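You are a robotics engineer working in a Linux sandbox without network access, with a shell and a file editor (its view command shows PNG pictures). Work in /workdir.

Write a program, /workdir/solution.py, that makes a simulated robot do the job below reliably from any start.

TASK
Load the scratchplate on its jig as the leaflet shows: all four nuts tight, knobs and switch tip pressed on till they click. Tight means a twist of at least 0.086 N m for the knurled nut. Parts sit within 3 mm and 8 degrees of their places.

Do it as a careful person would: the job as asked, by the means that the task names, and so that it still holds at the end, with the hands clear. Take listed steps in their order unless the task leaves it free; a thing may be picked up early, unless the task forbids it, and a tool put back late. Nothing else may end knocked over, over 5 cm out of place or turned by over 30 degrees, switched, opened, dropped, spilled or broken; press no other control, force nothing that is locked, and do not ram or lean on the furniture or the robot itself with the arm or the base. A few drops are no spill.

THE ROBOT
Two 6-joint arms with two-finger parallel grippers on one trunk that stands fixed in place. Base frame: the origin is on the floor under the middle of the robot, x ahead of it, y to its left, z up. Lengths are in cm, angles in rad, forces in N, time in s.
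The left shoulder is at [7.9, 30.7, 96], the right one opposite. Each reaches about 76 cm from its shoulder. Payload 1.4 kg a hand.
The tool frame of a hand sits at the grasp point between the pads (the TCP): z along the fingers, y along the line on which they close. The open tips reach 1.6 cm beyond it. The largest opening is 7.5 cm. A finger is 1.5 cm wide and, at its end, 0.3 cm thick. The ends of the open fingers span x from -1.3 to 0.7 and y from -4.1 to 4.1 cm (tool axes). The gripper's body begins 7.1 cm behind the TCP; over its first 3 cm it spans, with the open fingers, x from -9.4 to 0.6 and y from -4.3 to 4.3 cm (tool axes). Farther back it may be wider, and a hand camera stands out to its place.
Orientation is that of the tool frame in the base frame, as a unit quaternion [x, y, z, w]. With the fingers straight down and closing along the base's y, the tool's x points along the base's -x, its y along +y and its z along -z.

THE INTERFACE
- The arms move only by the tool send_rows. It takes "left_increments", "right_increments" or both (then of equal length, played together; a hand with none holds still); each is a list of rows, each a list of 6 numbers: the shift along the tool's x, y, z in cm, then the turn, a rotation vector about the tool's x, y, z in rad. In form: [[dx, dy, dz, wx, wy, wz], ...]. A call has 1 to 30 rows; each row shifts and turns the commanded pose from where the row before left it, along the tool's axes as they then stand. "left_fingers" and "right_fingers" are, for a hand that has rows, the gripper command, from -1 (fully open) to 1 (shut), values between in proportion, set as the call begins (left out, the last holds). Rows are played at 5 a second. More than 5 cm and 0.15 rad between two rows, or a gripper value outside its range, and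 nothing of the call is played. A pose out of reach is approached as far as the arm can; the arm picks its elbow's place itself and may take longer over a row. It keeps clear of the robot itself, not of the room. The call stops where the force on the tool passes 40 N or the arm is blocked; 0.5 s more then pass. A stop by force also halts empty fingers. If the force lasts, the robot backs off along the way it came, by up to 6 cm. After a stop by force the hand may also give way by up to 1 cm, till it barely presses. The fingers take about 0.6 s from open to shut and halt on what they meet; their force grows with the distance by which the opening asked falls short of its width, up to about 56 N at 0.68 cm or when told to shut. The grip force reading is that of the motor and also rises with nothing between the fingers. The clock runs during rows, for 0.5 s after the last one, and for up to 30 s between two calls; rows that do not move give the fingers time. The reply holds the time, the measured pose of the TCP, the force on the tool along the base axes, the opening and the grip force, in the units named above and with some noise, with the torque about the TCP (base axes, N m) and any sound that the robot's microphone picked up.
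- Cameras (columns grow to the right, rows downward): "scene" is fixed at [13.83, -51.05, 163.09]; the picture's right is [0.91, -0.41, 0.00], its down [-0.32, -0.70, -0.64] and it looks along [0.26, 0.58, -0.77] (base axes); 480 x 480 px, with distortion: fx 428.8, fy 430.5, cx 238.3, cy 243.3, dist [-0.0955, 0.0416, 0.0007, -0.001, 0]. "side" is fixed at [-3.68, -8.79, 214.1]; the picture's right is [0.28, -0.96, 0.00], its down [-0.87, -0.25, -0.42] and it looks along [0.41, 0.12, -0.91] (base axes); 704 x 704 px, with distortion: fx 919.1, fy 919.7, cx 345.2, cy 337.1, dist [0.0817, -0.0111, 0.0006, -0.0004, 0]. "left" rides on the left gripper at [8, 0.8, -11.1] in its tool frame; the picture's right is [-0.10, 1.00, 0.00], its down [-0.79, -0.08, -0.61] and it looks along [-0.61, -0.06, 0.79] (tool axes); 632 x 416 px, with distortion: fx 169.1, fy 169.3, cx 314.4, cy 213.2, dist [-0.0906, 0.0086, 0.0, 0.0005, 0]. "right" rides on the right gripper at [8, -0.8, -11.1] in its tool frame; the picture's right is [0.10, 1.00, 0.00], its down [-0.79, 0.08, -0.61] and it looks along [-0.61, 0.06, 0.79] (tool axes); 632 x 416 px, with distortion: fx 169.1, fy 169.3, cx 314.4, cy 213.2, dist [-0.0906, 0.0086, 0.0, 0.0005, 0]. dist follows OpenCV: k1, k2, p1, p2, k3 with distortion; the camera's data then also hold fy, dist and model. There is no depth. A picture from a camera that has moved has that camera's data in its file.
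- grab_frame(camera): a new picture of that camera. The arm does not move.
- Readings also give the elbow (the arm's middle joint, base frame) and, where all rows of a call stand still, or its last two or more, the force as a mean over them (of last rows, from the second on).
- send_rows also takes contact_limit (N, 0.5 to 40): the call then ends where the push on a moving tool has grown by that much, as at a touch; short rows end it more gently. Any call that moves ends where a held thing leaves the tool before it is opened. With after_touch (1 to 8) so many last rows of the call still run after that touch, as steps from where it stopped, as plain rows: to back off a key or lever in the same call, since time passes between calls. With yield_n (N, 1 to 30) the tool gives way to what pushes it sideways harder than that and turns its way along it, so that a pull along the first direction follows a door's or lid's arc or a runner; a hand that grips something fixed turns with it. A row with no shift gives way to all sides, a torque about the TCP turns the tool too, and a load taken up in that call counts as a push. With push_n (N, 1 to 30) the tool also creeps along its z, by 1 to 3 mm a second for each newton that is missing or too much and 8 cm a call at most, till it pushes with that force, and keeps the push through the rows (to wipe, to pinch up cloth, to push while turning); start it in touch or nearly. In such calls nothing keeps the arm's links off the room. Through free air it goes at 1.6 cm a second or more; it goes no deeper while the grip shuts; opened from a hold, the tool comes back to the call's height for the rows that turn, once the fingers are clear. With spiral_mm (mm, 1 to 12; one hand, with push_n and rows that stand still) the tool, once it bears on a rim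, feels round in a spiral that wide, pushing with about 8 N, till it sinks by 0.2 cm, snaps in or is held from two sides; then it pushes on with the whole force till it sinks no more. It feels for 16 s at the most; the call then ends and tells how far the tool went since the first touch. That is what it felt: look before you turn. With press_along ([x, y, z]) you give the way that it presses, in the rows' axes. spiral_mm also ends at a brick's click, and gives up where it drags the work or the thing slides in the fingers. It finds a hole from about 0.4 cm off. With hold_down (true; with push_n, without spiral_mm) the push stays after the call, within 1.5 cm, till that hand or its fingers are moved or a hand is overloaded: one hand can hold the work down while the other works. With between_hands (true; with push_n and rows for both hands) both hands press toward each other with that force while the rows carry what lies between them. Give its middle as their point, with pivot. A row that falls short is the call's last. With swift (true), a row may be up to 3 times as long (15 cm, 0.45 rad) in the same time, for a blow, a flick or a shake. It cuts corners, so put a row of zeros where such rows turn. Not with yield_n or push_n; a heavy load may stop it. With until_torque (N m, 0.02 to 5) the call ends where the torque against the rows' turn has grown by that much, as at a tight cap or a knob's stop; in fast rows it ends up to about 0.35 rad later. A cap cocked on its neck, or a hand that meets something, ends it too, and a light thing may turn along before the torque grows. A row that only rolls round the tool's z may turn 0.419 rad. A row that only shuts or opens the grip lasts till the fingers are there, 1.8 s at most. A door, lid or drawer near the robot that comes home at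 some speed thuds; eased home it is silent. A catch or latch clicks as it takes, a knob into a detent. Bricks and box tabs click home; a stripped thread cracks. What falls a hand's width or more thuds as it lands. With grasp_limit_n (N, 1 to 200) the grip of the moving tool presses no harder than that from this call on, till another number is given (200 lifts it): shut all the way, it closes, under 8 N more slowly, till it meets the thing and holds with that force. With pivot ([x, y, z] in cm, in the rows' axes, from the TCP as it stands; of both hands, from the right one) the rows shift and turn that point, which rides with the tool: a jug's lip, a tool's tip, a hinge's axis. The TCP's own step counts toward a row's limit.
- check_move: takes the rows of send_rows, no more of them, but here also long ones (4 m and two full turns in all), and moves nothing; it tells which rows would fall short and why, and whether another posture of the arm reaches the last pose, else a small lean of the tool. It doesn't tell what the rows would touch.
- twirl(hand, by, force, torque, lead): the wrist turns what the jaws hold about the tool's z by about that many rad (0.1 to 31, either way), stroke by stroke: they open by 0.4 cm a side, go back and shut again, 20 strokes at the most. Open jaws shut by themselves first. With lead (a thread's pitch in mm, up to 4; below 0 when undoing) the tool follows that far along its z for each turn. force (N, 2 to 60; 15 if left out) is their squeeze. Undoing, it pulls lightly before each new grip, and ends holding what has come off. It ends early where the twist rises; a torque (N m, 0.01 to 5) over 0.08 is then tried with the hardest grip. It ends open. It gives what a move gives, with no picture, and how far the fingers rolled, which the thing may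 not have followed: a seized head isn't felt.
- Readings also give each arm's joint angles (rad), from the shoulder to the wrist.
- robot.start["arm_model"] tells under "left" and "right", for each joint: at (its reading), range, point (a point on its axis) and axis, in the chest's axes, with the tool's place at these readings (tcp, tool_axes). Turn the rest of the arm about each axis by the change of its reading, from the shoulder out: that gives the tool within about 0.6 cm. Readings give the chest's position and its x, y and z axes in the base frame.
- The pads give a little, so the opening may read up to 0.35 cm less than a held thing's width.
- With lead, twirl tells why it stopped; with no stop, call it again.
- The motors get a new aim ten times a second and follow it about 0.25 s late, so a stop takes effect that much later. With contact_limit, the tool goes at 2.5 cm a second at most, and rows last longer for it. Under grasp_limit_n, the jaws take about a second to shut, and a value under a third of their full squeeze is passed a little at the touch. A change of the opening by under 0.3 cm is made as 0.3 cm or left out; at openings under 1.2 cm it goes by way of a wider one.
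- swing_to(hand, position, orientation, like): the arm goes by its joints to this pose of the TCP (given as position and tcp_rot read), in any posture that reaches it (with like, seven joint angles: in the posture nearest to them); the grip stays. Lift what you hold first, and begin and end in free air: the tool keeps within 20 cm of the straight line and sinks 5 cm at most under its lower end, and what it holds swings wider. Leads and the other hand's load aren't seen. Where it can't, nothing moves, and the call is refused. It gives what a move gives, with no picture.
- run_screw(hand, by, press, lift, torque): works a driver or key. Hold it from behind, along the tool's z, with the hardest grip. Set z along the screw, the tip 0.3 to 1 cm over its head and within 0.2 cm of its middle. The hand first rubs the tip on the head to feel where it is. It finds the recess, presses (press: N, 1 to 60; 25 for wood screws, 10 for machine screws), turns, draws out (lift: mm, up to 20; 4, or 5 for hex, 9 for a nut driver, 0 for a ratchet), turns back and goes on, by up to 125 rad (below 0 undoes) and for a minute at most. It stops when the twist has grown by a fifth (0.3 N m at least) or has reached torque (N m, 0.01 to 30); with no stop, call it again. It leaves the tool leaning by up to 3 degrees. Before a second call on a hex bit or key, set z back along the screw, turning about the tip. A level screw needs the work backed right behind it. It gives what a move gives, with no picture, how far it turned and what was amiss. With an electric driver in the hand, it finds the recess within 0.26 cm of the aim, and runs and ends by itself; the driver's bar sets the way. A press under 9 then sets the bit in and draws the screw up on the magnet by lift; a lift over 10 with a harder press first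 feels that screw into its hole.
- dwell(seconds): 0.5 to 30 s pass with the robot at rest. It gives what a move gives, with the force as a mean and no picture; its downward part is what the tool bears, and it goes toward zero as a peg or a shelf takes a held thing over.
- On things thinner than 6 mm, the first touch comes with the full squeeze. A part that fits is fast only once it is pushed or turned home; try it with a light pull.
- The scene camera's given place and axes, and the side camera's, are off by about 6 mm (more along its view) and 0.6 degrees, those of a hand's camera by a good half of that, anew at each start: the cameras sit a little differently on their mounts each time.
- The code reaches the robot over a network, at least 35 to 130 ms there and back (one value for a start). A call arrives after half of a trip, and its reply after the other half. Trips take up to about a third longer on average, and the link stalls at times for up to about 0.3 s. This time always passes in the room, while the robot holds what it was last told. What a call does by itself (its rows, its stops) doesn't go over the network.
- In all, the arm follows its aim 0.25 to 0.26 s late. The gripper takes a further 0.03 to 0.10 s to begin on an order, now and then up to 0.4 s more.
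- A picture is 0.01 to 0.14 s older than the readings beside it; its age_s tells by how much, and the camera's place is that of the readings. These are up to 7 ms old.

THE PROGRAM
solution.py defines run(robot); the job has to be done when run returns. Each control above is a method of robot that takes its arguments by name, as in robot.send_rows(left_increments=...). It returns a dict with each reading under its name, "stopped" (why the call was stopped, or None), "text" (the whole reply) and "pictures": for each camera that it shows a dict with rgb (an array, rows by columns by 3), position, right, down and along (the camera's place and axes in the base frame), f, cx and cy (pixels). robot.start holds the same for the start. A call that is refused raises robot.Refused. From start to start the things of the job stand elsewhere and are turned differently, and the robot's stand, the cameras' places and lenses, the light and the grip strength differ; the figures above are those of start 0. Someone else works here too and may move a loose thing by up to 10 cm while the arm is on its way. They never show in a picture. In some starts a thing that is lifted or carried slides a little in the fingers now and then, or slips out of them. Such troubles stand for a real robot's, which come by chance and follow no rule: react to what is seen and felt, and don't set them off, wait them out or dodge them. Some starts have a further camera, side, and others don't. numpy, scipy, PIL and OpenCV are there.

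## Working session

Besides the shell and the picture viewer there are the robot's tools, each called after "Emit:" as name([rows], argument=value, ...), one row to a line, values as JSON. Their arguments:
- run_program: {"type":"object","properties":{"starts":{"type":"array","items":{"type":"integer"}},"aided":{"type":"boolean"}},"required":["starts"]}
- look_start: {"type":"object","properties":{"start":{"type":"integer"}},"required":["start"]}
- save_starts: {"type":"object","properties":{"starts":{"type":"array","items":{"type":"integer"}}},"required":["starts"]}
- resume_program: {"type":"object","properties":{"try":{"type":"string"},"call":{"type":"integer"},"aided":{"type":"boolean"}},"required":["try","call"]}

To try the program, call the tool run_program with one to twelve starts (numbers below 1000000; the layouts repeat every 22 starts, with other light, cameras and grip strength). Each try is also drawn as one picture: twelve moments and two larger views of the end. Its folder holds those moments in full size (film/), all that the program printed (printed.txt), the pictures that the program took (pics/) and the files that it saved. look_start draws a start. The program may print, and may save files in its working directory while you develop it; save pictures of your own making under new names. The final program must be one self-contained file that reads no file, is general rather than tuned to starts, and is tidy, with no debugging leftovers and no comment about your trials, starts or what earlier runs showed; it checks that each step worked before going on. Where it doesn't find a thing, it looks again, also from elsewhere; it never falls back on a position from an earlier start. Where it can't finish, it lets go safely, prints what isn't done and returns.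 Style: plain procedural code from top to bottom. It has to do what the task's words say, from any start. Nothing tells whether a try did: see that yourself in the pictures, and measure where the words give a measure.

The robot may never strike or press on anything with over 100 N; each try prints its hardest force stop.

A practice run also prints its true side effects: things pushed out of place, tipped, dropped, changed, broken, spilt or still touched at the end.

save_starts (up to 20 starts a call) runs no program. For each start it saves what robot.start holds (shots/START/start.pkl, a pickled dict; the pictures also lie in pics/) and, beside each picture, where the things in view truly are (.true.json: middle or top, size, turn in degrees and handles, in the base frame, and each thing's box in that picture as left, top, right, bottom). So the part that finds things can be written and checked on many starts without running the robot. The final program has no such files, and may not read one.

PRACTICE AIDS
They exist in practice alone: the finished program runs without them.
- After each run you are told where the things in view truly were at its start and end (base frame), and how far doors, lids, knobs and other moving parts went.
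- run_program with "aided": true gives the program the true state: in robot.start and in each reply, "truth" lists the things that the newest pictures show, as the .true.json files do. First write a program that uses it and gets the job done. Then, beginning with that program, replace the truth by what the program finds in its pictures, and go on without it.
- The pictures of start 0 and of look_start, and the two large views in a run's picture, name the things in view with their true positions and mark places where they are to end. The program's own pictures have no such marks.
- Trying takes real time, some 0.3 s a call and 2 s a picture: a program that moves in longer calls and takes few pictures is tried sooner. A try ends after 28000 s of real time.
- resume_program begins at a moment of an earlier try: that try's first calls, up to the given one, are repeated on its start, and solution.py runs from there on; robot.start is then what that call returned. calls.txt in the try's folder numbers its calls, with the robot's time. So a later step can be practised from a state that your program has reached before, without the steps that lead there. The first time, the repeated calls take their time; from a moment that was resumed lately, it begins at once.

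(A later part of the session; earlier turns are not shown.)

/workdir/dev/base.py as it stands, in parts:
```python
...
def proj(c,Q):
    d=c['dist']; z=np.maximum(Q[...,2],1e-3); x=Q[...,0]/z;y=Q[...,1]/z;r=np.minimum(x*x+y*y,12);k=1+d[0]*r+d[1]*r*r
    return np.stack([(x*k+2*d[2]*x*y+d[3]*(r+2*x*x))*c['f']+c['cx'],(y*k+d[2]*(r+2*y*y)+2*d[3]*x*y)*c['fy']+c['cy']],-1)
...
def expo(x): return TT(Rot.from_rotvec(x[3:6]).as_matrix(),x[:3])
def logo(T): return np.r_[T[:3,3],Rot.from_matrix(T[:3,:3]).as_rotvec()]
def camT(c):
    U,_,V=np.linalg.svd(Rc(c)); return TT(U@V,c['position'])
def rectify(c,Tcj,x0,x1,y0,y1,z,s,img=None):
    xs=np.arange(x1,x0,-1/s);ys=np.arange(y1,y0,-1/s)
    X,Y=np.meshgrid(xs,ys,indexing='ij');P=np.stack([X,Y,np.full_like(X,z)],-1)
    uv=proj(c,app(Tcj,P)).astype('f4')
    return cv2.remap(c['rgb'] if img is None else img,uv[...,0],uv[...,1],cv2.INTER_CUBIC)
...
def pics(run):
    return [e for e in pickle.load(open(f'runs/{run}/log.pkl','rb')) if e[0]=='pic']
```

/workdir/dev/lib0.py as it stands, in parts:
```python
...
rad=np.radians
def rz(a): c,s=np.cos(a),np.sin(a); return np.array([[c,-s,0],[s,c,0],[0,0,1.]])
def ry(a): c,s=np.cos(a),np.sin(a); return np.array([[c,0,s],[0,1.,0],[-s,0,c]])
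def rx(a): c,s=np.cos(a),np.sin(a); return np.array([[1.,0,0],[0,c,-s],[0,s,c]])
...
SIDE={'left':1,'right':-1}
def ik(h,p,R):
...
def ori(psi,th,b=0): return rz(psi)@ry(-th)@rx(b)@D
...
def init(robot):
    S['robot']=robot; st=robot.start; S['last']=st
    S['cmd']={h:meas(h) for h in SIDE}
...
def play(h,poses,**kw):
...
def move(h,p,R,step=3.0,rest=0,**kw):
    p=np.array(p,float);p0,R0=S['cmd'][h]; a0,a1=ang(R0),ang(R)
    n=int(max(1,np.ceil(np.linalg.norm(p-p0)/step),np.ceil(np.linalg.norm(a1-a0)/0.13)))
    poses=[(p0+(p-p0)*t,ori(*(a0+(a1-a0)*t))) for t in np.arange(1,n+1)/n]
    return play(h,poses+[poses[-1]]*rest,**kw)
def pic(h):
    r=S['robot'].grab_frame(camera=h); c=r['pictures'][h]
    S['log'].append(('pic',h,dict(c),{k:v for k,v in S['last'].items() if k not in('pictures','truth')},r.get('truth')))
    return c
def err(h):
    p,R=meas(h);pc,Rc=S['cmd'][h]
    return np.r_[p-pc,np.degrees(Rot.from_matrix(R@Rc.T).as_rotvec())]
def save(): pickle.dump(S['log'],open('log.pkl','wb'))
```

View /workdir/v/a.png

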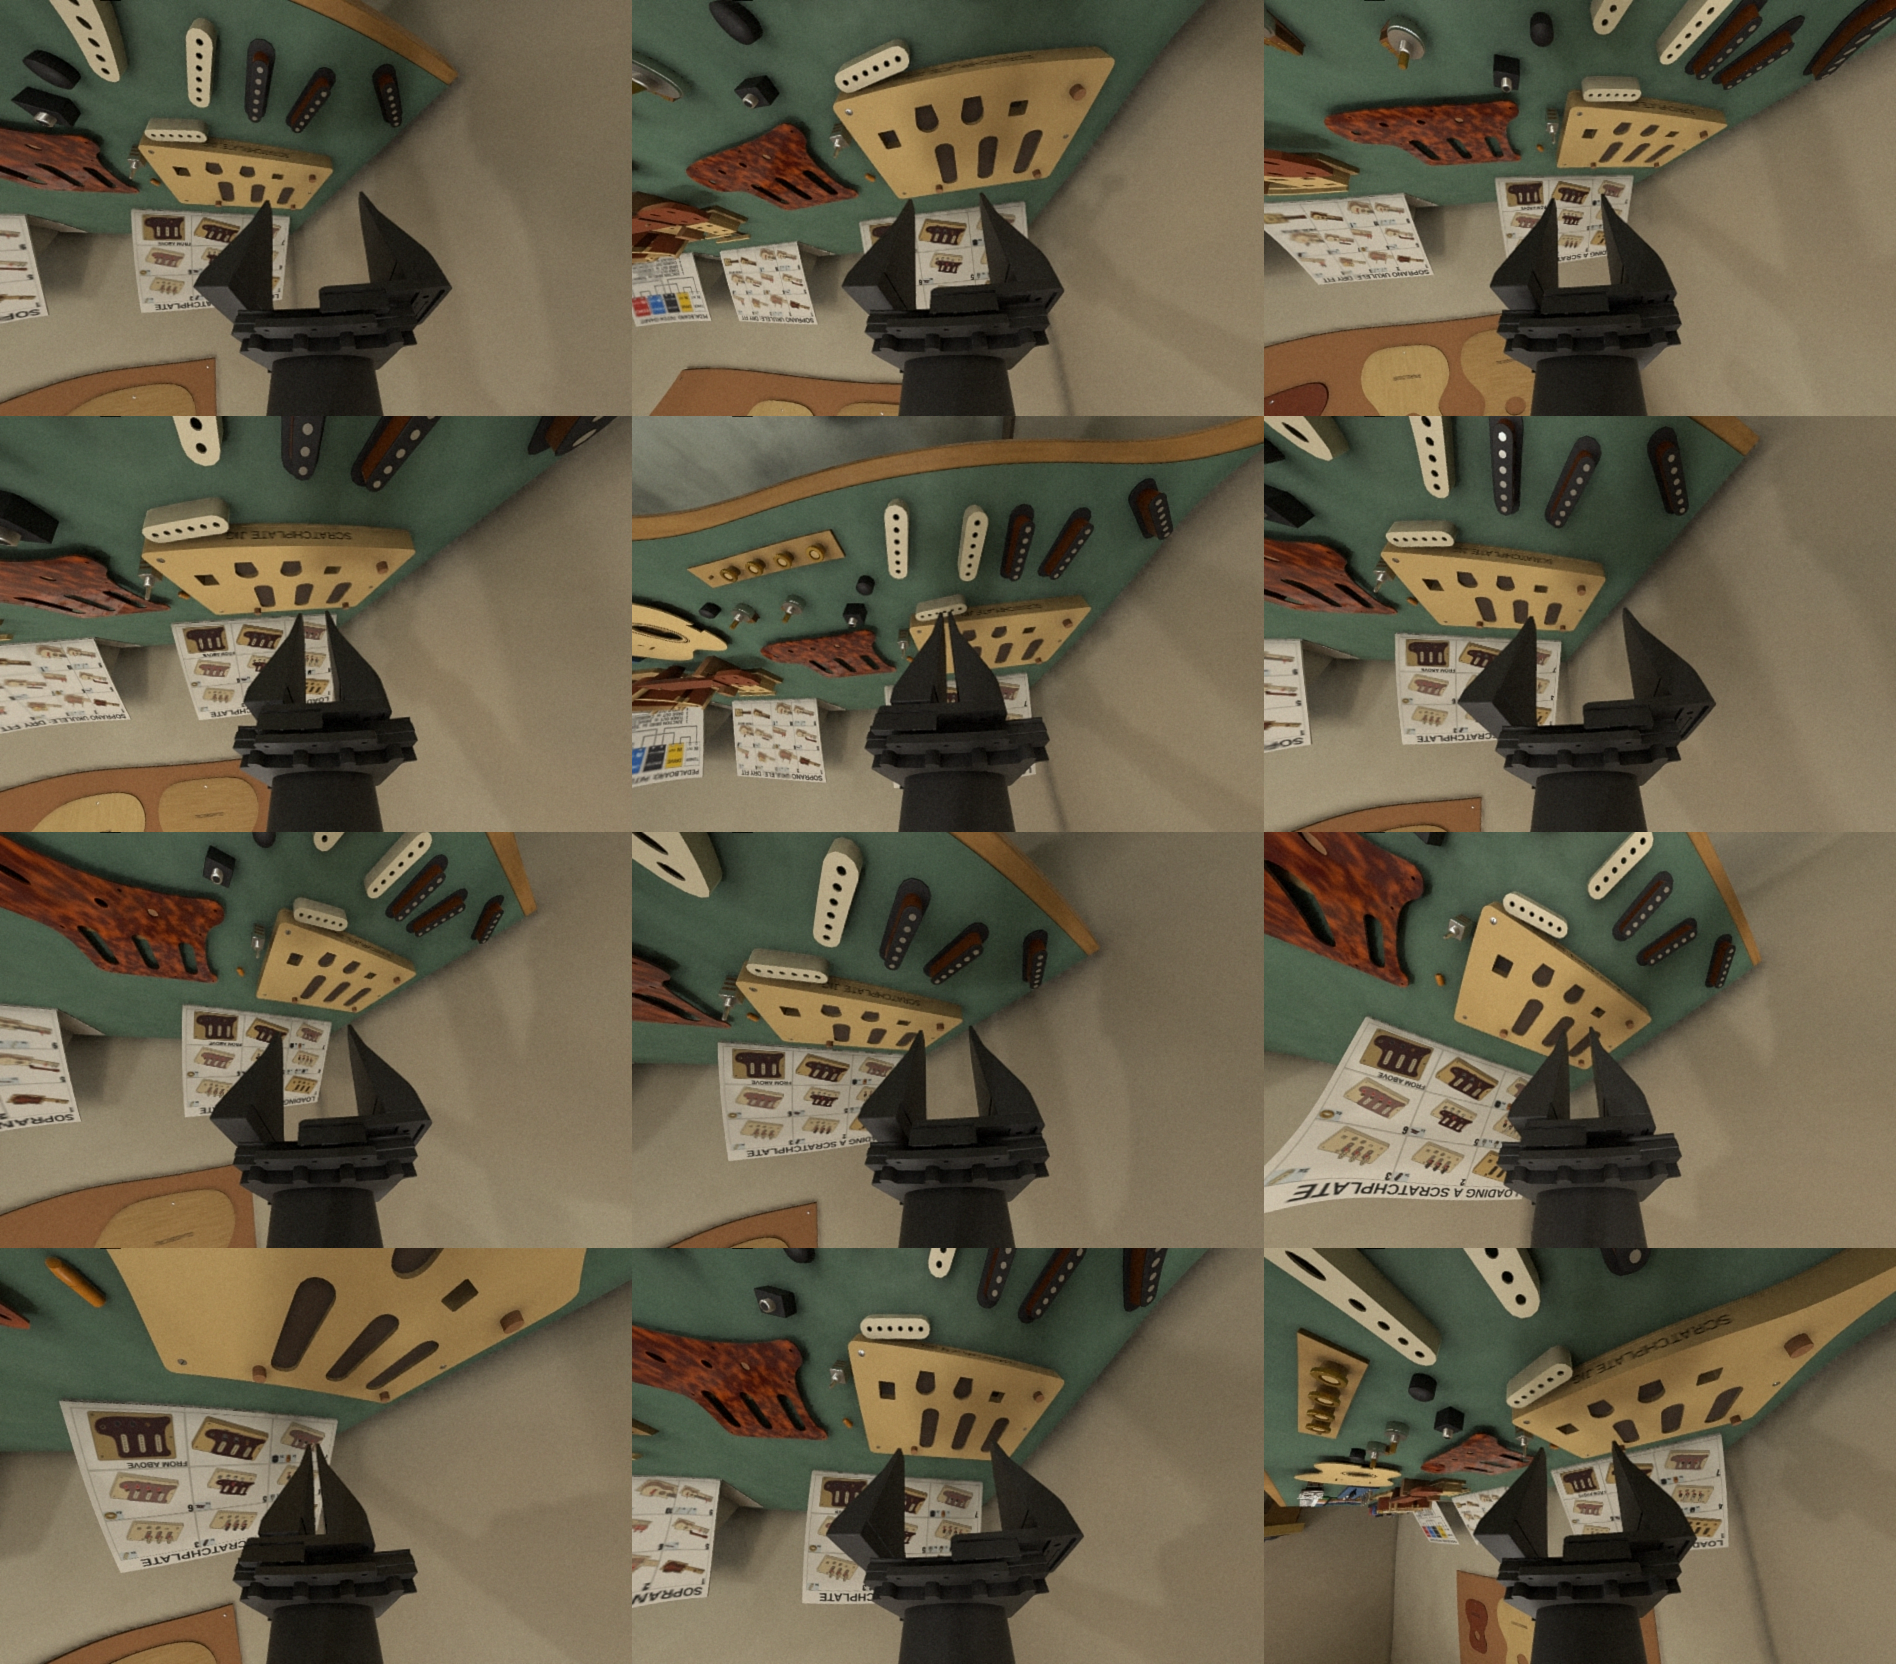

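```bash
cd /workdir; cat > dev/jigfit.py <<'E'
from dev.base import *
from scipy.optimize import least_squares
def rrect(cx,cy,L,W,r,n):
    # fixed count of samples: (nx, ny, nc)
    nx,ny,nc=n;P=[];N=[]
    for s in(1,-1):
        for t in (np.arange(ny)+.5)/max(ny,1)*2-1: P.append((cx+s*L/2,cy+t*(W/2-max(r,.12))));N.append((s,0))
        for t in (np.arange(nx)+.5)/max(nx,1)*2-1: P.append((cx+t*(L/2-max(r,.12)),cy+s*W/2));N.append((0,s))
    for k in range(4):
        for a in (k+(np.arange(nc)+.5)/max(nc,1))*np.pi/2:
            P.append((cx+np.sign(np.cos(a))*(L/2-r)+r*np.cos(a),cy+np.sign(np.sin(a))*(W/2-r)+r*np.sin(a)));N.append((np.cos(a),np.sin(a)))
    return np.array(P),np.array(N,float)
def potp(cx,cy,r,d,w):
    P=[];N=[];D_=np.hypot(d,w);a0=np.arctan2(w,-d)-np.arccos(r/D_)
    for a in np.linspace(-a0,a0,16): P.append((cx+r*np.cos(a),cy+r*np.sin(a)));N.append((np.cos(a),np.sin(a)))
    for s in(1,-1):
        for t in(.25,.5,.75): P.append((cx+r*np.cos(a0)*(1-t)-d*t,cy+s*(r*np.sin(a0)*(1-t)+w*t)));N.append((np.cos(a0),s*np.sin(a0)))
    for t in(-.7,-.25,.25,.7): P.append((cx-d,cy+t*w));N.append((-1,0))
    return np.array(P),np.array(N,float)
G0=dict(L=18.4,W=26.8,r=.8,sx=2.65,sy=2.25,sd=5.65,sl=8.4,sw=2.5,wx=-4.7,wy=5.0,wl=1.7,ww=1.9,px=-4.7,py1=.2,py2=-4.6,pr=1.25,pd=1.9,pw=.8,jx=-3.5,jy=-9.4,jl=2.5,jw=2.0)
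def jig(g,H=2.5):
    parts=[rrect(0,0,g['L'],g['W'],g['r'],(30,40,3))]
    inner=[rrect(g['sx'],g['sy']+k*g['sd'],g['sl'],g['sw'],g['sw']/2,(10,0,4)) for k in(1,0,-1)]
    inner+=[rrect(g['wx'],g['wy'],g['wl'],g['ww'],0,(4,4,0)),rrect(g['jx'],g['jy'],g['jl'],g['jw'],0,(5,4,0))]
    inner+=[potp(g['px'],y,g['pr'],g['pd'],g['pw']) for y in(g['py1'],g['py2'])]
    parts+=[(p,-n) for p,n in inner]
    P=np.vstack([p for p,n in parts]);N=np.vstack([n for p,n in parts])
    return np.c_[P,np.full(len(P),H)],np.c_[N,np.zeros(len(N))]
def samp(img,uv): return cv2.remap(img,uv[...,0].astype('f4'),uv[...,1].astype('f4'),cv2.INTER_CUBIC,borderMode=cv2.BORDER_REPLICATE)
def normals(c,T,P,N):
    t=np.c_[-N[:,1],N[:,0],N[:,2]];uv=proj(c,app(T,P));d=proj(c,app(T,P+.01*t))-uv;o=proj(c,app(T,P+.01*N))-uv
    n=np.c_[d[:,1],-d[:,0]];n/=np.linalg.norm(n,axis=1,keepdims=True)+1e-12;n*=np.sign((n*o).sum(1))[:,None]
    return uv,n
def search(img,uv,n,reach):
    s=np.arange(-reach-1,reach+1.01,.5);v=samp(img,uv[:,None]+s[None,:,None]*n[:,None])
    g=v[:,:-2]-v[:,2:];s=s[1:-1]
    k=np.clip(np.argmax(g*np.exp(-.3*(s/reach)**2),1),1,len(s)-2);i=np.arange(len(k))
    a,b,c=g[i,k-1],g[i,k],g[i,k+1]
    off=s[k]+.5*np.clip(.5*(a-c)/np.minimum(a-2*b+c,-1e-6),-1,1)
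    return off,b,samp(img,(uv+(off-1.8)[:,None]*n)[:,None])[:,0]
def tan_img(c):
    f=cv2.GaussianBlur(c['rgb'].astype('f4'),(0,0),.7);return f
def fit(c,T,g,reaches=(12,8,5,3,2,2),hand=True):
    P,N=jig(g);f=tan_img(c);img=f[...,0].copy();tan=f[...,0]-f[...,2];H,W=img.shape
    for reach in reaches:
        uv,n=normals(c,T,P,N);Q=app(T,P)
        ok=(Q[:,2]>1)&(uv[:,0]>4)&(uv[:,0]<W-5)&(uv[:,1]>4)&(uv[:,1]<H-5)
        off,st,ins=search(img,uv,n,reach)
        m=uv+off[:,None]*n
        tn=samp(tan,(m-2*n)[:,None])[:,0];out=samp(img,(m+2*n)[:,None])[:,0]
        ok&=(st>7)&(tn>0.3*ins)&(out>.27*ins)&(abs(off)<reach)
        if ok.sum()<30: return T,None
        for it in range(4):
            Q=app(T,P[ok]);r=((proj(c,Q)-m[ok])*n[ok]).sum(1)
            J=np.stack([((proj(c,app(expo(1e-4*e),Q))-m[ok])*n[ok]).sum(1)-r for e in np.eye(6)],1)/1e-4
            w=1/(1+(r/max(.3,reach/6))**2)
            T=expo(-np.linalg.solve(J.T@(w[:,None]*J)+np.diag([.1]*3+[10]*3),J.T@(w*r)))@T
    good=np.flatnonzero(ok)[abs(r)<1]
    return T,(good,m[good],n[good],np.sqrt(np.mean(r[abs(r)<1]**2)))
def coarse(c,T,g,span=.11):
    P,N=jig(g);f=cv2.GaussianBlur(c['rgb'].astype('f4'),(0,0),1.5);img=np.clip(f[...,0]-f[...,2],0,None)*f[...,0]/150
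    best=(-1e9,T)
    for a in np.arange(-span,span+.001,span/7):
      for b in np.arange(-span,span+.001,span/7):
        for r in(-.06,0,.06):
            T2=expo(np.array([0,0,0,a,b,r]))@T
            s=(samp(img,proj(c,app(T2,P-.5*N))[:,None])-samp(img,proj(c,app(T2,P+.5*N))[:,None])).sum()
            if s>best[0]: best=(s,T2)
    return best[1]
E
cat > dev/t1.py <<'E'
from dev.jigfit import *
obs=[]
for run,O in(('004_start0',(0,0)),('004_start13',(5,-10)),('004_start16',(-5,-5)),('004_start3',(-5,-10))):
    Tj=TT(np.eye(3),[60.5+O[0],32.5+O[1],74]);out=[]
    for e in pics(run):
        c=e[2];T0=inv(camT(c))@Tj
        T,info=fit(c,coarse(c,T0,G0),G0)
        if info is None: out.append('x');continue
        out.append(f'{len(info[0])}/{info[3]:.2f}')
        if len(info[0])>170: obs.append((run,Tj,e,T,info))
    print(run,' '.join(out))
pickle.dump(obs,open('dev/obs.pkl','wb'))
acc=0;ws=0
for run,Tj,e,T,info in obs:
    C=inv(T)[:3,3]
    im=rectify(e[2],T,-10.5,10.5,-14.5,14.5,2.5,45).astype('f4')
    xs=np.arange(10.5,-10.5,-1/45);ys=np.arange(14.5,-14.5,-1/45);X,Y=np.meshgrid(xs,ys,indexing='ij')
    uv=proj(e[2],app(T,np.stack([X,Y,X*0+2.5],-1)));gx=np.gradient(uv,axis=0);gy=np.gradient(uv,axis=1)
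    w=np.minimum(np.linalg.norm(gx,axis=-1),np.linalg.norm(gy,axis=-1))**4*(uv[...,1]>0)*(uv[...,1]<195)*(uv[...,0]>0)*(uv[...,0]<631)
    acc=acc+im*w[...,None];ws=ws+w
cv2.imwrite('v/a.png',np.clip(acc/ws[...,None]*1.2,0,255)[:,:,::-1])
E
time python3 -m dev.t1
```

```text
004_start0 318/0.45 258/0.45 336/0.40 295/0.44 230/0.36 276/0.46 327/0.42 300/0.39 265/0.47 197/0.40 252/0.42 274/0.43 236/0.42 258/0.38 283/0.43 274/0.45 314/0.38 306/0.41 246/0.32 154/0.40 190/0.44 290/0.39 287/0.41 302/0.35 279/0.41 246/0.41 261/0.42 244/0.39 239/0.38 237/0.37 239/0.37
004_start13 289/0.47 214/0.40 222/0.34 260/0.36 117/0.36 247/0.44 229/0.26 287/0.41 286/0.37 223/0.41 244/0.39 337/0.38 225/0.39 86/0.29 223/0.35 290/0.46 200/0.33 244/0.34 210/0.40 284/0.32 231/0.35 242/0.42 127/0.30 301/0.36 311/0.41 281/0.47 236/0.45 237/0.37 236/0.36 237/0.37 240/0.37
004_start16 259/0.45 289/0.47 258/0.47 253/0.47 306/0.45 303/0.50 246/0.46 266/0.44 274/0.50 197/0.41 269/0.42 233/0.44 252/0.41 261/0.50 225/0.44 267/0.48 287/0.42 235/0.40 151/0.43 208/0.35 216/0.34 191/0.35 260/0.48 260/0.45 283/0.48 259/0.47 255/0.47 246/0.44 240/0.42 240/0.41 242/0.40
004_start3 248/0.38 263/0.44 257/0.44 243/0.39 297/0.39 295/0.41 225/0.42 248/0.44 274/0.48 202/0.37 256/0.38 203/0.43 219/0.38 239/0.37 199/0.45 248/0.47 290/0.36 204/0.43 118/0.34 192/0.29 194/0.28 183/0.34 248/0.44 241/0.36 278/0.45 238/0.43 236/0.44 240/0.35 238/0.40 238/0.38 238/0.40[ WARN:0@26.268] global loadsave.cpp:1063 imwrite_ Unsupported depth image for selected encoder is fallbacked to CV_8U.

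real	0m26.472s
user	0m25.955s
sys	0m1.791s
```

View /workdir/v/a.png

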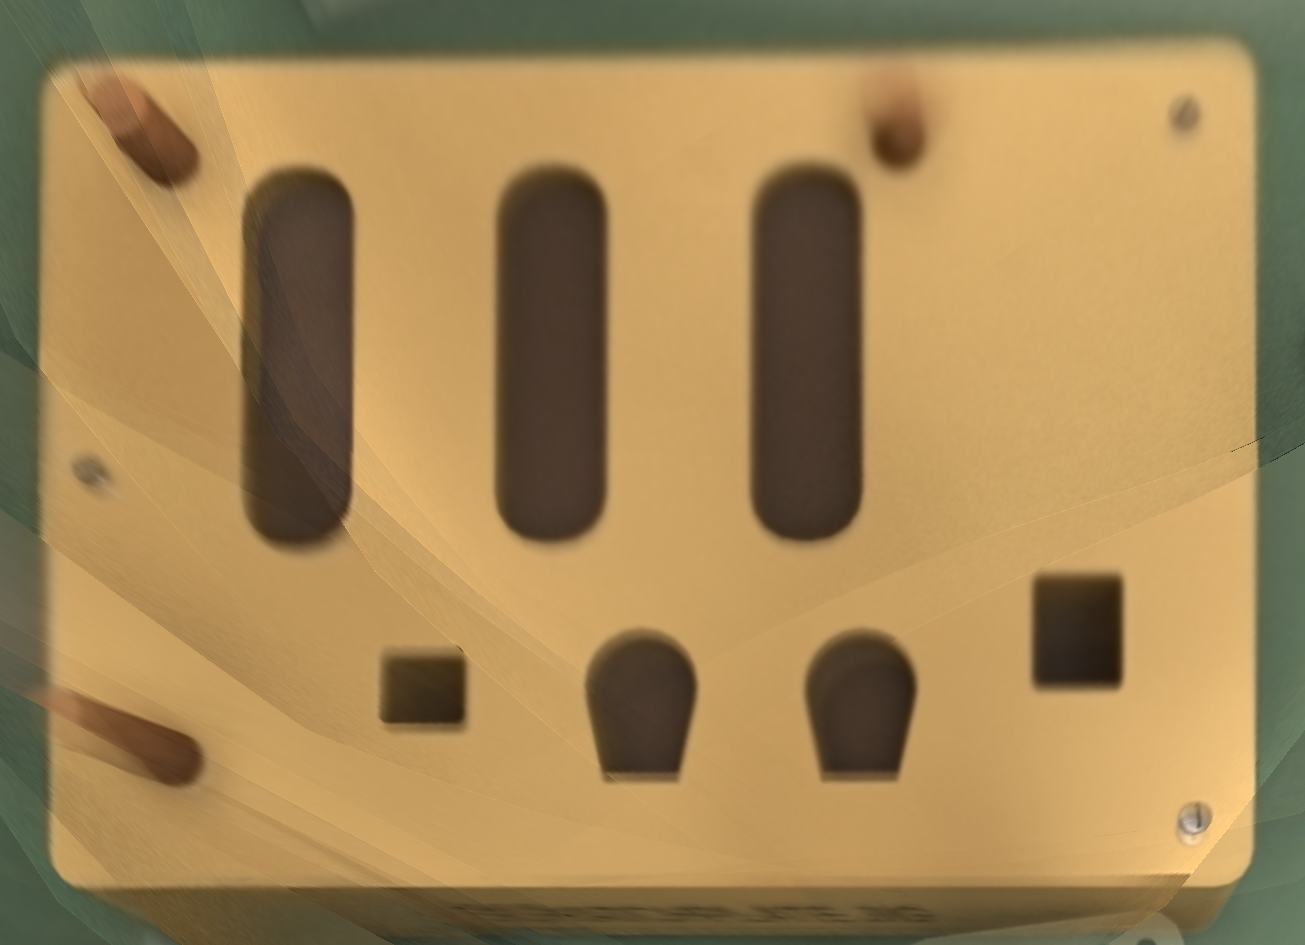

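```bash
cd /workdir; cat > dev/ba.py <<'E'
from dev.jigfit import *
import sys
obs=pickle.load(open('dev/obs.pkl','rb'))
g=dict(G0);keys=[k for k in g if k!='W']
c0=obs[0][2][2]
def cam(x): return dict(f=169.1+x[0],fy=169.3+x[1],cx=314.4+x[2],cy=213.2+x[3],dist=np.array(c0['dist'])+[x[4]*.01,x[5]*.001,x[6]*.001,x[7]*.001,0])
free=int(sys.argv[1])
x=np.r_[[g[k] for k in keys],np.zeros(9)];nk=len(keys)
Ts=[o[3] for o in obs];infos=[o[4] for o in obs]
for rnd in range(4):
    for it in range(3):
        def model(x): return jig({**g,**dict(zip(keys,x))})[0],cam(x[nk:]),x[-1]
        ms=[model(x)]+[model(x+1e-4*e) for e in np.eye(len(x))]
        A=np.eye(len(x))*1e-2;b=np.zeros(len(x));keep=[];al=[]
        if not free: A[nk:-1,nk:-1]+=1e9*np.eye(8)
        for T,(idx,m,n,_) in zip(Ts,infos):
            f=lambda M,T:((proj(M[1],app(T,M[0][idx]))-m)*n).sum(1)+M[2]
            r=f(ms[0],T);Jg=np.stack([f(M,T)-r for M in ms[1:]],1)/1e-4;Jp=np.stack([f(ms[0],expo(1e-5*e)@T)-r for e in np.eye(6)],1)/1e-5
            w=1/(1+(r/.3)**2);Hi=np.linalg.inv(Jp.T@(w[:,None]*Jp));B=Jp.T@(w[:,None]*Jg);bp=Jp.T@(w*r)
            A+=Jg.T@(w[:,None]*Jg)-B.T@Hi@B;b+=Jg.T@(w*r)-B.T@Hi@bp;keep.append((Hi,B,bp));al.append(r)
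        dx=-np.linalg.solve(A,b);x=x+dx
        Ts=[expo(-Hi@(bp+B@dx))@T for T,(Hi,B,bp) in zip(Ts,keep)]
    g.update(zip(keys,x));print('med',np.median(abs(np.concatenate(al))),len(np.concatenate(al)),x[nk:])
    for i,o in enumerate(obs):
        T,info=fit({**o[2][2],**cam(x[nk:])},Ts[i],g,(3,2))
        if info: Ts[i],infos[i]=T,info
print({k:round(float(v),3) for k,v in g.items()})
pickle.dump((g,cam(x[nk:]),[(o[0],o[1],o[2],T,i) for o,T,i in zip(obs,Ts,infos)]),open(f'dev/ba{free}.pkl','wb'))
E
time python3 -m dev.ba 0 & python3 -m dev.ba 1 > /tmp/o1; wait; cat /tmp/o1
```

```text
med 0.11202197752061224 29879 [ 0.    -0.    -0.    -0.    -0.    -0.     0.     0.     0.183]
med 0.11185659171340359 34503 [ 0.    -0.    -0.    -0.    -0.    -0.     0.     0.     0.211]
med 0.11137627643632514 34475 [ 0.    -0.    -0.    -0.    -0.    -0.    -0.     0.     0.212]
med 0.11186711212232328 34456 [ 0.    -0.    -0.    -0.    -0.    -0.    -0.     0.     0.212]
{'L': 18.122, 'W': 26.8, 'r': 0.872, 'sx': 2.515, 'sy': 1.997, 'sd': 5.645, 'sl': 8.503, 'sw': 2.51, 'wx': -4.836, 'wy': 4.829, 'wl': 1.717, 'ww': 1.918, 'px': -4.837, 'py1': -0.013, 'py2': -4.847, 'pr': 1.24, 'pd': 1.959, 'pw': 0.851, 'jx': -3.616, 'jy': -9.582, 'jl': 2.492, 'jw': 2.004}
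med 0.1097096228861052 29879 [ 0.402  0.387 -0.437 -0.059 -0.052  0.058 -0.239  0.113  0.169]
med 0.10844718742903106 34532 [ 0.21  -0.191 -0.443  0.078 -0.03  -0.011 -0.318  0.218  0.192]
med 0.10756167151102267 34513 [ 0.21  -0.257 -0.441  0.18  -0.025 -0.022 -0.327  0.197  0.193]
med 0.10820848366909848 34517 [ 0.188 -0.269 -0.435  0.102 -0.027 -0.02  -0.343  0.209  0.193]
{'L': 18.14, 'W': 26.8, 'r': 0.871, 'sx': 2.512, 'sy': 2.009, 'sd': 5.641, 'sl': 8.496, 'sw': 2.501, 'wx': -4.841, 'wy': 4.833, 'wl': 1.711, 'ww': 1.911, 'px': -4.841, 'py1': -0.005, 'py2': -4.838, 'pr': 1.237, 'pd': 1.959, 'pw': 0.848, 'jx': -3.619, 'jy': -9.574, 'jl': 2.493, 'jw': 2.003}
real	0m6.662s
user	0m5.933s
sys	0m0.640s
```

```bash
cd /workdir; cat > dev/kinfit.py <<'E'
from dev.jigfit import *
G=dict(L=18.0,W=26.6,r=.86,sx=2.5,sy=2.0,sd=5.6,sl=8.44,sw=2.49,wx=-4.8,wy=4.8,wl=1.7,ww=1.9,px=-4.8,py1=0,py2=-4.8,pr=1.23,pd=1.945,pw=.845,jx=-3.595,jy=-9.5,jl=2.48,jw=1.99)
def tr(*p): return TT(np.eye(3),p)
def rot(R): return TT(R,[0,0,0])
def chain(side,q,E=None):
    # frames after each joint
    Ts=[];T=tr(6,30*side,96)
    steps=[(tr(0,0,0),rz(q[0])),(tr(2,0,0),ry(q[1])),(tr(0,0,26.4),ry(q[2]-np.pi/2)),(tr(24.5,0,6),ry(q[3]-np.pi/2)),(tr(0,0,-7.4),rx(q[4])),(tr(0,0,0),rz(q[5]))]
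    for i,(t,R) in enumerate(steps):
        T=T@t
        if E is not None: T=T@expo(E[i])
        T=T@rot(R);Ts.append(T)
    return T@TT(D,[-4.4,0,-16.63]),Ts
AX=[2,1,1,1,0,2]
def torques(Ts,Tt):
    # gravity torques, approximate masses
    ms=[(1,Ts[1],(0,0,13),1.0),(2,Ts[2],(12,0,5),0.9),(3,Ts[3],(1,0,-5),.45),(4,Ts[4],(0,0,-2),.4),(5,Ts[5],(-0.5,0,-8),.6)]
    tau=np.zeros(6)
    for j in range(6):
        for k,T,c,m in ms:
            if k>=j: tau[j]+=np.cross(app(T,c)-Ts[j][:3,3],[0,0,-9.81*m])@Ts[j][:3,AX[j]]/100
    return tau
def rq(r,h='left'):
    q=np.array(r[h+'_joint angles'])[[0,1,3,4,5,6]];q[4]-=np.pi/2
    return q*([-1,1,1,1,1,1] if h=='left' else [1,1,1,1,-1,-1])
if __name__=='__main__':
    g,cm,obs=pickle.load(open('dev/ba0.pkl','rb'))
    out=[]
    for run,Tj,e,T,info in obs:
        T=T.copy();T[:3,3]*=.9925;T,info=fit(e[2],T,G,(3,2,2))
        out.append((run,Tj,e,T,info))
    pickle.dump(out,open('dev/obs2.pkl','wb'))
    for run,Tj,e,T,info in out[:31]:
        q=rq(e[3]);Tt,Ts=chain(1,q)
        Tc=camT(e[2]);Ttrue=Tj@inv(T)
        print(q,torques(Ts,Tt)[1:],Ttrue[:3,3]-Tc[:3,3],np.degrees(logo(Ttrue@inv(Tc))[3:]),np.abs(Tt[:3,3]-e[3]['left_position']).max().round(2))
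E
python3 -m dev.kinfit
```

```text
[0.185 0.145 2.155 0.29  0.146 0.236] [ 6.11   5.046  0.795 -0.062 -0.   ] [ 0.936 -0.327 -0.54 ] [ 2.543  0.425 -0.448] 0.02
[-0.016  0.658  1.401  0.621 -0.011 -0.019] [ 9.802  5.3    0.679  0.005 -0.   ] [ 1.062 -0.503 -0.62 ] [ 2.696 -0.437 -0.567] 0.05
[-0.408  0.251  2.018  0.234  0.464  0.543] [ 7.018  5.19   0.876 -0.187 -0.   ] [ 1.161 -0.328 -0.538] [ 2.774 -0.608 -0.11 ] 0.07
[ 0.063  0.401  2.051 -0.016  0.11   0.124] [ 7.743  4.87   0.98  -0.043  0.   ] [ 1.073 -0.43  -0.43 ] [2.667 0.052 0.053] 0.02
[-0.131  0.442  1.883  0.552  0.045  0.148] [ 7.753  4.604  0.406 -0.02   0.   ] [ 1.013 -0.401 -0.743] [ 2.533 -0.788 -1.374] 0.01
[0.227 0.374 1.874 0.412 0.071 0.145] [ 7.748  5.059  0.706 -0.031 -0.   ] [ 0.914 -0.386 -0.617] [ 2.358  0.483 -0.53 ] 0.01
[-0.318  0.351  1.71   0.634  0.473  0.764] [ 7.795  5.264  0.645 -0.209 -0.   ] [ 1.019 -0.28  -0.61 ] [ 2.718 -0.233 -0.579] 0.02
[0.12  0.244 2.217 0.14  0.274 0.431] [ 6.42   4.642  0.776 -0.117 -0.   ] [ 0.878 -0.241 -0.554] [ 2.501  0.425 -0.354] 0.04
[0.04  0.787 1.093 1.119 0.118 0.71 ] [10.171  4.957  0.234 -0.045 -0.   ] [ 0.746 -0.282 -0.901] [ 2.416  0.302 -1.422] 0.06
[-0.068  0.874  1.211  0.372  0.401  0.45 ] [11.174  5.529  0.935 -0.157 -0.   ] [ 1.021 -0.233 -0.515] [2.565 0.388 0.052] 0.02
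[-0.002  0.796  1.075  1.016  0.082  0.302] [10.376  5.116  0.392 -0.035  0.   ] [ 0.909 -0.552 -0.783] [ 2.572 -0.087 -1.379] 0.04
[-0.021  0.51   1.943  0.07  -0.217 -0.293] [ 8.355  4.762  0.874  0.09  -0.   ] [ 1.172 -0.85  -0.469] [ 2.722 -0.82  -0.222] 0.07
[-0.105  1.114  0.639  0.979  0.166  0.372] [11.919  5.313  0.609 -0.074 -0.   ] [ 1.066 -0.437 -0.755] [ 2.658 -0.173 -0.744] 0.06
[-0.344  0.407  1.599  0.99   0.27   1.07 ] [ 7.826  4.912  0.245 -0.12  -0.   ] [ 0.711 -0.254 -0.907] [ 2.46  -0.368 -1.694] 0.05
[-0.099  0.581  1.756  0.255  0.185  0.297] [ 9.004  4.963  0.791 -0.079 -0.   ] [ 1.075 -0.428 -0.58 ] [ 2.737 -0.223 -0.39 ] 0.05
[ 0.023  0.227  1.915  0.363 -0.257 -0.332] [7.073 5.416 0.893 0.105 0.   ] [ 1.15  -0.793 -0.488] [ 2.705 -0.842 -0.148] 0.03
[-0.325  0.613  1.698  0.389  0.495  0.796] [ 9.101  4.865  0.637 -0.219 -0.   ] [ 1.045 -0.155 -0.675] [ 2.787 -0.251 -0.416] 0.05
[ 0.079  0.291  2.196 -0.005  0.185  0.237] [ 6.83   4.718  0.924 -0.075 -0.   ] [ 1.005 -0.306 -0.498] [ 2.631  0.258 -0.059] 0.03
[-0.19   0.761  1.216  0.902 -0.14  -0.468] [10.168  5.091  0.405  0.061 -0.   ] [ 1.08  -0.797 -0.55 ] [ 2.502 -1.259 -1.197] 0.04
[-0.016  1.023  0.85   0.782  0.317  0.543] [11.714  5.43   0.706 -0.139 -0.   ] [ 0.96  -0.32  -0.674] [ 2.59   0.343 -0.505] 0.07
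[-0.337  0.693  1.309  0.977 -0.019 -0.103] [ 9.629  4.927  0.257  0.007 -0.   ] [ 1.04  -0.705 -0.723] [ 2.367 -1.253 -1.549] 0.02
[-0.185  0.562  1.396  0.67   0.372  0.579] [ 9.356  5.433  0.736 -0.161 -0.   ] [ 0.974 -0.39  -0.648] [ 2.749 -0.039 -0.611] 0.04
[-0.243  0.632  1.775  0.056  0.384  0.44 ] [ 9.286  4.938  0.93  -0.151 -0.   ] [ 1.135 -0.306 -0.475] [ 2.788 -0.269  0.086] 0.01
[-0.054  0.492  1.464  0.773  0.077  0.183] [ 8.789  5.311  0.613 -0.034 -0.   ] [ 1.024 -0.47  -0.697] [ 2.747 -0.36  -0.813] 0.06
[ 0.035  0.532  1.466  1.07  -0.021 -0.251] [ 8.532  4.798  0.126  0.004 -0.   ] [ 1.052 -0.617 -0.692] [ 2.322 -0.502 -1.871] 0.03
[-0.003  0.681  1.595  0.367 -0.002  0.003] [ 9.663  5.028  0.728  0.001 -0.   ] [ 1.102 -0.523 -0.587] [ 2.665 -0.311 -0.522] 0.09
[-0.168  0.888  1.307  0.449  0.077  0.147] [10.882  5.171  0.727 -0.033 -0.   ] [ 1.073 -0.682 -0.629] [ 2.687 -0.627 -0.752] 0.05
[-0.164  0.922  1.321  0.405  0.077  0.147] [10.949  5.084  0.721 -0.034 -0.   ] [ 1.067 -0.763 -0.61 ] [ 2.717 -0.626 -0.829] 0.05
[-0.164  0.927  1.326  0.396  0.078  0.147] [10.952  5.064  0.72  -0.034 -0.   ] [ 1.079 -0.763 -0.338] [ 2.683 -0.92  -0.812] 0.02
[-0.164  0.93   1.325  0.396  0.078  0.147] [10.959  5.058  0.717 -0.034 -0.   ] [ 1.112 -0.776 -0.209] [ 2.664 -1.127 -0.822] 0.05
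[-0.269  0.754  1.182  0.998  0.253  0.892] [10.078  5.038  0.331 -0.113 -0.   ] [ 1.299 -0.079 -0.02 ] [ 1.675  2.817 -0.989] 0.03
```

```bash
cd /workdir; cat > dev/k2.py <<'E'
from dev.kinfit import *
import sys
obs=pickle.load(open('dev/obs2.pkl','rb'))
CAM=TT(Rot.from_rotvec([-0.497,-0.547,1.601]).as_matrix(),[8.03,.78,-11.07])
def prevq(run):
    L=pickle.load(open(f'runs/{run}/log.pkl','rb'));d={};last=[]
    for e in L:
        if e[0]=='move': last.append(rq(e[4]))
        else: d[e[3]['time_s']]=last[-1]-last[-2]
    return d
for run in ('004_start0','004_start13','004_start16','004_start3'):
    O=[o for o in obs if o[0]==run and abs(o[2][3]['left_ft_force'][2])<6];pq=prevq(run)
    data=[]
    for _,Tj,e,T,info in O:
        r=e[3];Tc=camT(e[2]);Tt=TT((Tc@inv(CAM))[:3,:3],r['left_position'])
        q=rq(r);Tn,Ts=chain(1,q)
        P,N=jig(G);idx,m,n,_=info
        f=lambda T:((proj(e[2],app(T,P[idx]))-m)*n).sum(1)
        J=np.stack([f(expo(1e-5*v)@T)-f(T) for v in np.eye(6)],1)/1e-5
        Cv=np.linalg.inv(J.T@J)*.35**2
        data.append((q,inv(Tn)@Tc,torques(Ts,Tn),T,Cv,np.sign(pq[r['time_s']])))
    def res(x,mode,show=False):
        Tb=Tj@expo(x[:6]);out=[];raw=[]
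        for q,C,tau,T,Cv,sg in data:
            dq=x[6:12]+x[18:24]*tau*.01*(mode>=1)+x[24:30]*sg*(mode>=2)+(mode>=3)*x[30:36]*(q-[0,.6,1.5,.5,0,0])
            E=None
            if mode>=4: E=x[36:72].reshape(6,6)
            Tt,_=chain(1,q+dq,E);Tc=Tt@C@expo(x[12:18])
            d=logo(inv(Tc)@Tb@inv(T));L=np.linalg.cholesky(np.linalg.inv(Cv+np.diag([.03**2]*3+[.001**2]*3)))
            out.append(L.T@d)
            Ttt=Tb@inv(T)@inv(C@expo(x[12:18]));raw.append(np.r_[(Ttt[:3,3]-Tt[:3,3])*10,np.degrees(logo(inv(Tt)@Ttt)[3:])])
        if show: return np.array(raw)
        return np.r_[np.concatenate(out),x[:6]/[2,2,1,.001,.001,.05],x[6:12]/.05,x[12:15]/.4,x[15:18]/.01,x[18:24]/2,x[24:30]/.02,x[30:36]/.03,(x[36:72].reshape(6,6)/[.1,.1,.1,.01,.01,.01]).ravel()]
    x=np.zeros(72)
    for mode in range(5):
        s=least_squares(res,x,args=(mode,),loss='soft_l1',f_scale=2,max_nfev=6,x_scale='jac');x=s.x
        raw=res(x,mode,True)
        print(run,mode,round(s.cost),'rms mm/deg',np.median(abs(raw),0)*1.48)
        if mode in(3,): print('   jig',x[:6],'\n   off',np.degrees(x[6:12]),'cam',x[12:15],np.degrees(x[15:18]),'\n   sag',x[18:24],'back',np.degrees(x[24:30]),'scale',x[30:36])
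E
time python3 -m dev.k2
```

```text
004_start0 0 934 rms mm/deg [0.895 3.027 1.183 0.131 0.454 0.444]
004_start0 1 335 rms mm/deg [0.527 1.077 0.655 0.068 0.326 0.156]
004_start0 2 105 rms mm/deg [0.284 0.696 0.293 0.05  0.057 0.122]
004_start0 3 91 rms mm/deg [0.237 0.477 0.318 0.055 0.056 0.09 ]
   jig [-0.769  0.607 -0.299  0.001  0.007 -0.005] 
   off [-0.58  -0.137 -0.082 -0.546  1.92  -1.506] cam [-0.026 -0.254  0.632] [-0.019  0.236  0.289] 
   sag [ 0.     0.072  0.153  0.183  0.176 -0.018] back [-0.083 -0.012  0.003 -0.008 -0.063 -0.037] scale [ 0.007 -0.001  0.001  0.     0.004  0.001]
004_start0 4 66 rms mm/deg [0.208 0.383 0.266 0.047 0.051 0.085]
004_start13 0 2206 rms mm/deg [6.745 2.499 1.792 1.42  1.167 0.939]
004_start13 1 601 rms mm/deg [1.369 0.948 1.202 0.166 0.234 0.136]
004_start13 2 471 rms mm/deg [0.821 0.899 0.783 0.116 0.126 0.103]
004_start13 3 421 rms mm/deg [0.746 0.72  0.863 0.129 0.122 0.129]
   jig [-1.36   0.344 -0.665 -0.003  0.005 -0.005] 
   off [-0.34   5.364 -3.012  1.232  0.394 -1.102] cam [0.001 0.234 0.302] [-0.096  0.092  0.316] 
   sag [-0.    -0.628  0.571  2.66   0.843 -0.001] back [ 0.002 -0.03  -0.024  0.021  0.008 -0.108] scale [-0.01   0.038  0.01   0.022 -0.002  0.001]
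004_start13 4 381 rms mm/deg [0.657 0.694 0.6   0.119 0.156 0.082]
004_start16 0 873 rms mm/deg [1.047 2.562 0.784 0.241 0.907 0.116]
004_start16 1 170 rms mm/deg [0.387 0.797 0.523 0.125 0.13  0.144]
004_start16 2 134 rms mm/deg [0.326 0.834 0.398 0.096 0.086 0.109]
004_start16 3 124 rms mm/deg [0.361 0.807 0.439 0.096 0.106 0.088]
   jig [-0.973 -0.118 -0.134 -0.001  0.006 -0.006] 
   off [ 0.345  0.676 -0.142 -0.711 -1.926  1.362] cam [-0.09  -0.085  0.01 ] [0.124 0.405 0.294] 
   sag [ 0.    -0.1    0.21   0.481 -0.071  0.005] back [-0.048 -0.033 -0.011 -0.    -0.058 -0.034] scale [ 0.003  0.003 -0.004  0.001  0.001 -0.001]
004_start16 4 94 rms mm/deg [0.315 0.676 0.273 0.077 0.11  0.073]
004_start3 0 1283 rms mm/deg [3.294 2.137 0.981 0.641 0.652 0.507]
004_start3 1 184 rms mm/deg [0.347 1.113 0.402 0.11  0.106 0.172]
004_start3 2 122 rms mm/deg [0.248 0.752 0.34  0.119 0.055 0.104]
004_start3 3 115 rms mm/deg [0.289 0.788 0.311 0.115 0.057 0.081]
   jig [-1.744  0.164  0.106 -0.001  0.004 -0.   ] 
   off [ 0.048  0.224  0.039  1.29  -0.154  3.608] cam [-0.15   0.332  0.165] [-0.248 -0.131 -0.13 ] 
   sag [-0.    -0.076  0.213  0.765  0.616 -0.006] back [-0.106 -0.042 -0.034 -0.019 -0.04  -0.01 ] scale [ 0.005  0.009  0.     0.004  0.001 -0.   ]
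004_start3 4 95 rms mm/deg [0.213 0.764 0.296 0.091 0.069 0.085]
real	0m43.224s
user	0m52.637s
sys	0m0.112s
```

```bash
cd /workdir; cat > dev/t1.py <<'E'
from dev.kinfit import *
np.set_printoptions(precision=1,suppress=True,linewidth=170)
for run in('004_start16',):
    L=[e for e in pickle.load(open(f'runs/{run}/log.pkl','rb')) if e[0]=='move']
    E=[];prev=None
    for i,e in enumerate(L):
        qc=ik(1,e[2],e[3]);r=e[4];qm=rq(r)
        if prev is not None and i<27: E.append(np.r_[(qm-qc)*1000,np.sign(qc-prev)])
        prev=qc
        if i==28:q0=qc
        if 28<=i<61: print(i,(qc-q0)*1000,(qm-q0)*1000)
    E=np.array(E)
    for j in range(6): print(j,E[E[:,6+j]>0,j].round(),E[E[:,6+j]<0,j].round())
E
python3 -m dev.t1
```

```text
28 [0. 0. 0. 0. 0. 0.] [ 2.7 -3.1  4.4  3.8 -0.5  2.4]
29 [0. 0. 0. 0. 0. 0.] [ 2.7 -5.1  4.4  3.8 -0.5  2.4]
30 [ 0.2  1.6 -2.6  1.  -0.1 -0.1] [ 2.7 -1.1 -0.6  3.8 -0.5  2.4]
31 [ 0.3  3.2 -5.2  2.  -0.1 -0.3] [ 2.7 -0.1 -0.6  3.8 -0.5  2.4]
32 [ 0.5  4.8 -7.8  3.  -0.2 -0.4] [ 0.7  3.9 -5.6  3.8 -0.5  2.4]
33 [  0.6   6.3 -10.4   4.   -0.3  -0.5] [ 2.7  5.9 -9.6  4.8 -0.5  2.4]
34 [ 0.5  4.8 -7.8  3.  -0.2 -0.4] [ 2.7  5.9 -9.6  4.8 -0.5  2.4]
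35 [ 0.3  3.2 -5.2  2.  -0.1 -0.3] [ 2.7  5.9 -7.6  4.8 -0.5  2.4]
36 [ 0.2  1.6 -2.6  1.  -0.1 -0.1] [ 0.7  3.9 -4.6  4.8 -0.5  2.4]
37 [0. 0. 0. 0. 0. 0.] [ 0.7  3.9 -4.6  4.8 -0.5  2.4]
38 [-0.2 -1.6  2.6 -1.   0.1  0.1] [ 0.7  3.9 -4.6  4.8 -0.5  2.4]
39 [-0.3 -3.2  5.2 -2.   0.1  0.3] [ 0.7  1.9  2.4  1.8 -0.5  2.4]
40 [ 0.9 -3.4  5.5 -2.2 -0.4 -0.8] [ 2.7  1.9  1.4  1.8 -0.5  2.4]
41 [ 2.2 -3.6  5.8 -2.4 -1.  -1.9] [ 2.7 -0.1  2.4  1.8 -0.5  2.4]
42 [ 3.4 -3.8  6.2 -2.6 -1.6 -3. ] [ 5.7 -0.1  2.4  1.8 -2.5 -1.6]
43 [ 4.6 -4.   6.5 -2.8 -2.2 -4.1] [ 5.7 -0.1  2.4  1.8 -2.5 -1.6]
44 [ 3.4 -3.8  6.2 -2.6 -1.6 -3. ] [ 5.7 -0.1  2.4  1.8 -2.5 -1.6]
45 [ 2.2 -3.6  5.8 -2.4 -1.  -1.9] [ 4.7 -0.1  2.4  1.8 -2.5  0.4]
46 [ 0.9 -3.4  5.5 -2.2 -0.4 -0.8] [ 4.7 -0.1  2.4  1.8 -2.5 -1.6]
47 [-0.3 -3.2  5.2 -2.   0.1  0.3] [ 2.7 -0.1  2.4  1.8 -2.5  0.4]
48 [-1.5 -3.   4.8 -1.8  0.7  1.4] [ 0.7 -0.1  2.4  1.8 -0.5  0.4]
49 [-2.8 -2.7  4.5 -1.6  1.3  2.5] [ 0.7 -0.1  2.4  1.8 -2.5  0.4]
50 [-2.8 -3.8  3.8  0.2  1.3  2.5] [-1.3 -0.1  1.4  1.8 -0.5  0.4]
51 [-2.8 -4.8  3.1  1.9  1.3  2.5] [-1.3 -0.1  1.4  1.8 -0.5  0.4]
52 [-2.8 -5.8  2.4  3.6  1.3  2.5] [-1.3 -1.1  1.4  3.8 -0.5  0.4]
53 [-2.8 -6.8  1.7  5.3  1.3  2.5] [-1.3 -3.1 -0.6  6.8 -2.5  0.4]
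54 [-2.8 -5.8  2.4  3.6  1.3  2.5] [-1.3 -3.1  2.4  4.8 -2.5  0.4]
55 [-2.8 -4.8  3.1  1.9  1.3  2.5] [-1.3 -3.1  1.4  4.8 -2.5  0.4]
56 [-2.8 -3.8  3.8  0.2  1.3  2.5] [-1.3 -3.1  1.4  4.8 -2.5  0.4]
57 [-2.8 -2.7  4.5 -1.6  1.3  2.5] [-1.3 -3.1  1.4  4.8 -2.5  0.4]
58 [-2.8 -1.7  5.1 -3.3  1.3  2.5] [ 0.7 -3.1  2.4  3.8 -2.5  0.4]
59 [-2.8 -0.7  5.8 -5.   1.3  2.5] [ 0.7 -1.1  2.4 -0.2 -2.5  0.4]
60 [-163.3  224.5 -298.    87.8   76.9  144.8] [-161.3  224.9 -297.6   85.8   71.5  141.4]
0 [-2.  1.  1.  2. -1.  1.  1. -1.  1.  1.  0.  2.  0.] [ 6.  1. -2.  0.  2.  1.  3.  2.  2.  3. -2.  7.  5.]
1 [-15.  -7.   1.   0.  -2. -10.  -4.   5.  -0.  -6.  -4.   1.   7.   9.  -2.] [-1.  5.  7.  4. -4.  0.  3.  2.  2.  7.  9.]
2 [  2.  -1.  -5.  -8.  -4.   0.  -0.  -3.  -5.  -8. -12.] [ 27.  12.  -4.   3.  18.   9.   4.  -7.   1.   7.   1.  -2. -12. -15.   1.]
3 [-17.  -6.   6.   2.  -3. -15.  -7.  -1.   6.   3.  -3.   8.   2.   5.   8.  -2.] [-4.  4.  3.  3.  0.  3.  8.  7.  9. 10.]
4 [ -7.  -4.   3.   3.  -3.  -2.  -5.  -3.  -8.  -6.   2.  -1.  -5.  -1. -10.] [ 7.  5.  3.  2.  1.  3.  4.  3.  6. -1. -1.]
5 [ 0. -5.  2. -0. -1.  4. -4. -5. -1. -4. -2. -4. -5.] [ 0.  2.  7.  7.  7.  2.  4. -2. -0.  6.  1.  1.  1.]
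```

```bash
cd /workdir; cat > dev/e2.py <<'E'
def fk(h,q):
    R=rz(q[0]);p=np.array([6,30*SIDE[h],96.])+R@[2,0,0]
    R=R@ry(q[1]);p=p+R@[0,0,26.4];R=R@ry(q[2]-np.pi/2);p=p+R@[24.5,0,6];R=R@ry(q[3]-np.pi/2);p=p+R@[0,0,-7.4]
    R=R@rx(q[4])@rz(q[5]);return p+R@[-4.4,0,-16.63],R@D
def run(robot):
    init(robot); t0=time.time();out=open('out.txt','w')
    h='left'
    rng=np.random.default_rng(1)
    p0=np.array([52,26,86.]);R=ori(0,0.5)
    move(h,p0,R)
    for name,amps,per in (('plain',[],1),('d1',np.linspace(1,0.1,10),1),('d2',np.linspace(1,0.1,6),2),('d1big',2*np.linspace(1,0.1,12),1),('d1s',np.linspace(.7,0.1,6),1)):
        E=[]
        for k in range(9):
            p=p0+rng.uniform(-1,1,3)*(0.6 if k%2 else 0.15)
            q=ik(h,p,R);A=np.array([.004,.004,-.007,.008,.009,.009])
            poses=[(p,R)]+[fk(h,q+A*a*(-1)**i) for i,a in enumerate(amps) for _ in range(per)]+[(p,R)]
            play(h,poses);E.append(err(h))
        E=np.array(E);print(name,'mean',E.mean(0),'sd',E.std(0),file=out)
    # fingers seen by the other hand
    move('right',[36,-14,96],ori(rad(40),0.3))
    move('left',[40,6,96],ori(0,0),left_fingers=-1.0)
    for pr,psi,th in (([38,-8,95],60,35),([34,-4,95],65,40),([46,-6,95],100,40),([46,-3,97],100,40)):
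        if ok('right',np.array(pr,float),ori(rad(psi),rad(th))):
            move('right',pr,ori(rad(psi),rad(th)));pic('right');pic('left')
        else: print('no',pr,file=out)
    move('left',[40,6,96],ori(0,0),left_fingers=1.0,rest=3);pic('right');pic('left')
    move('left',[42,7,96],ori(rad(-60),0),rest=1);pic('right');pic('left')
    save()
E
cat dev/lib0.py dev/e2.py > solution.py
```

```text
(no output)
```

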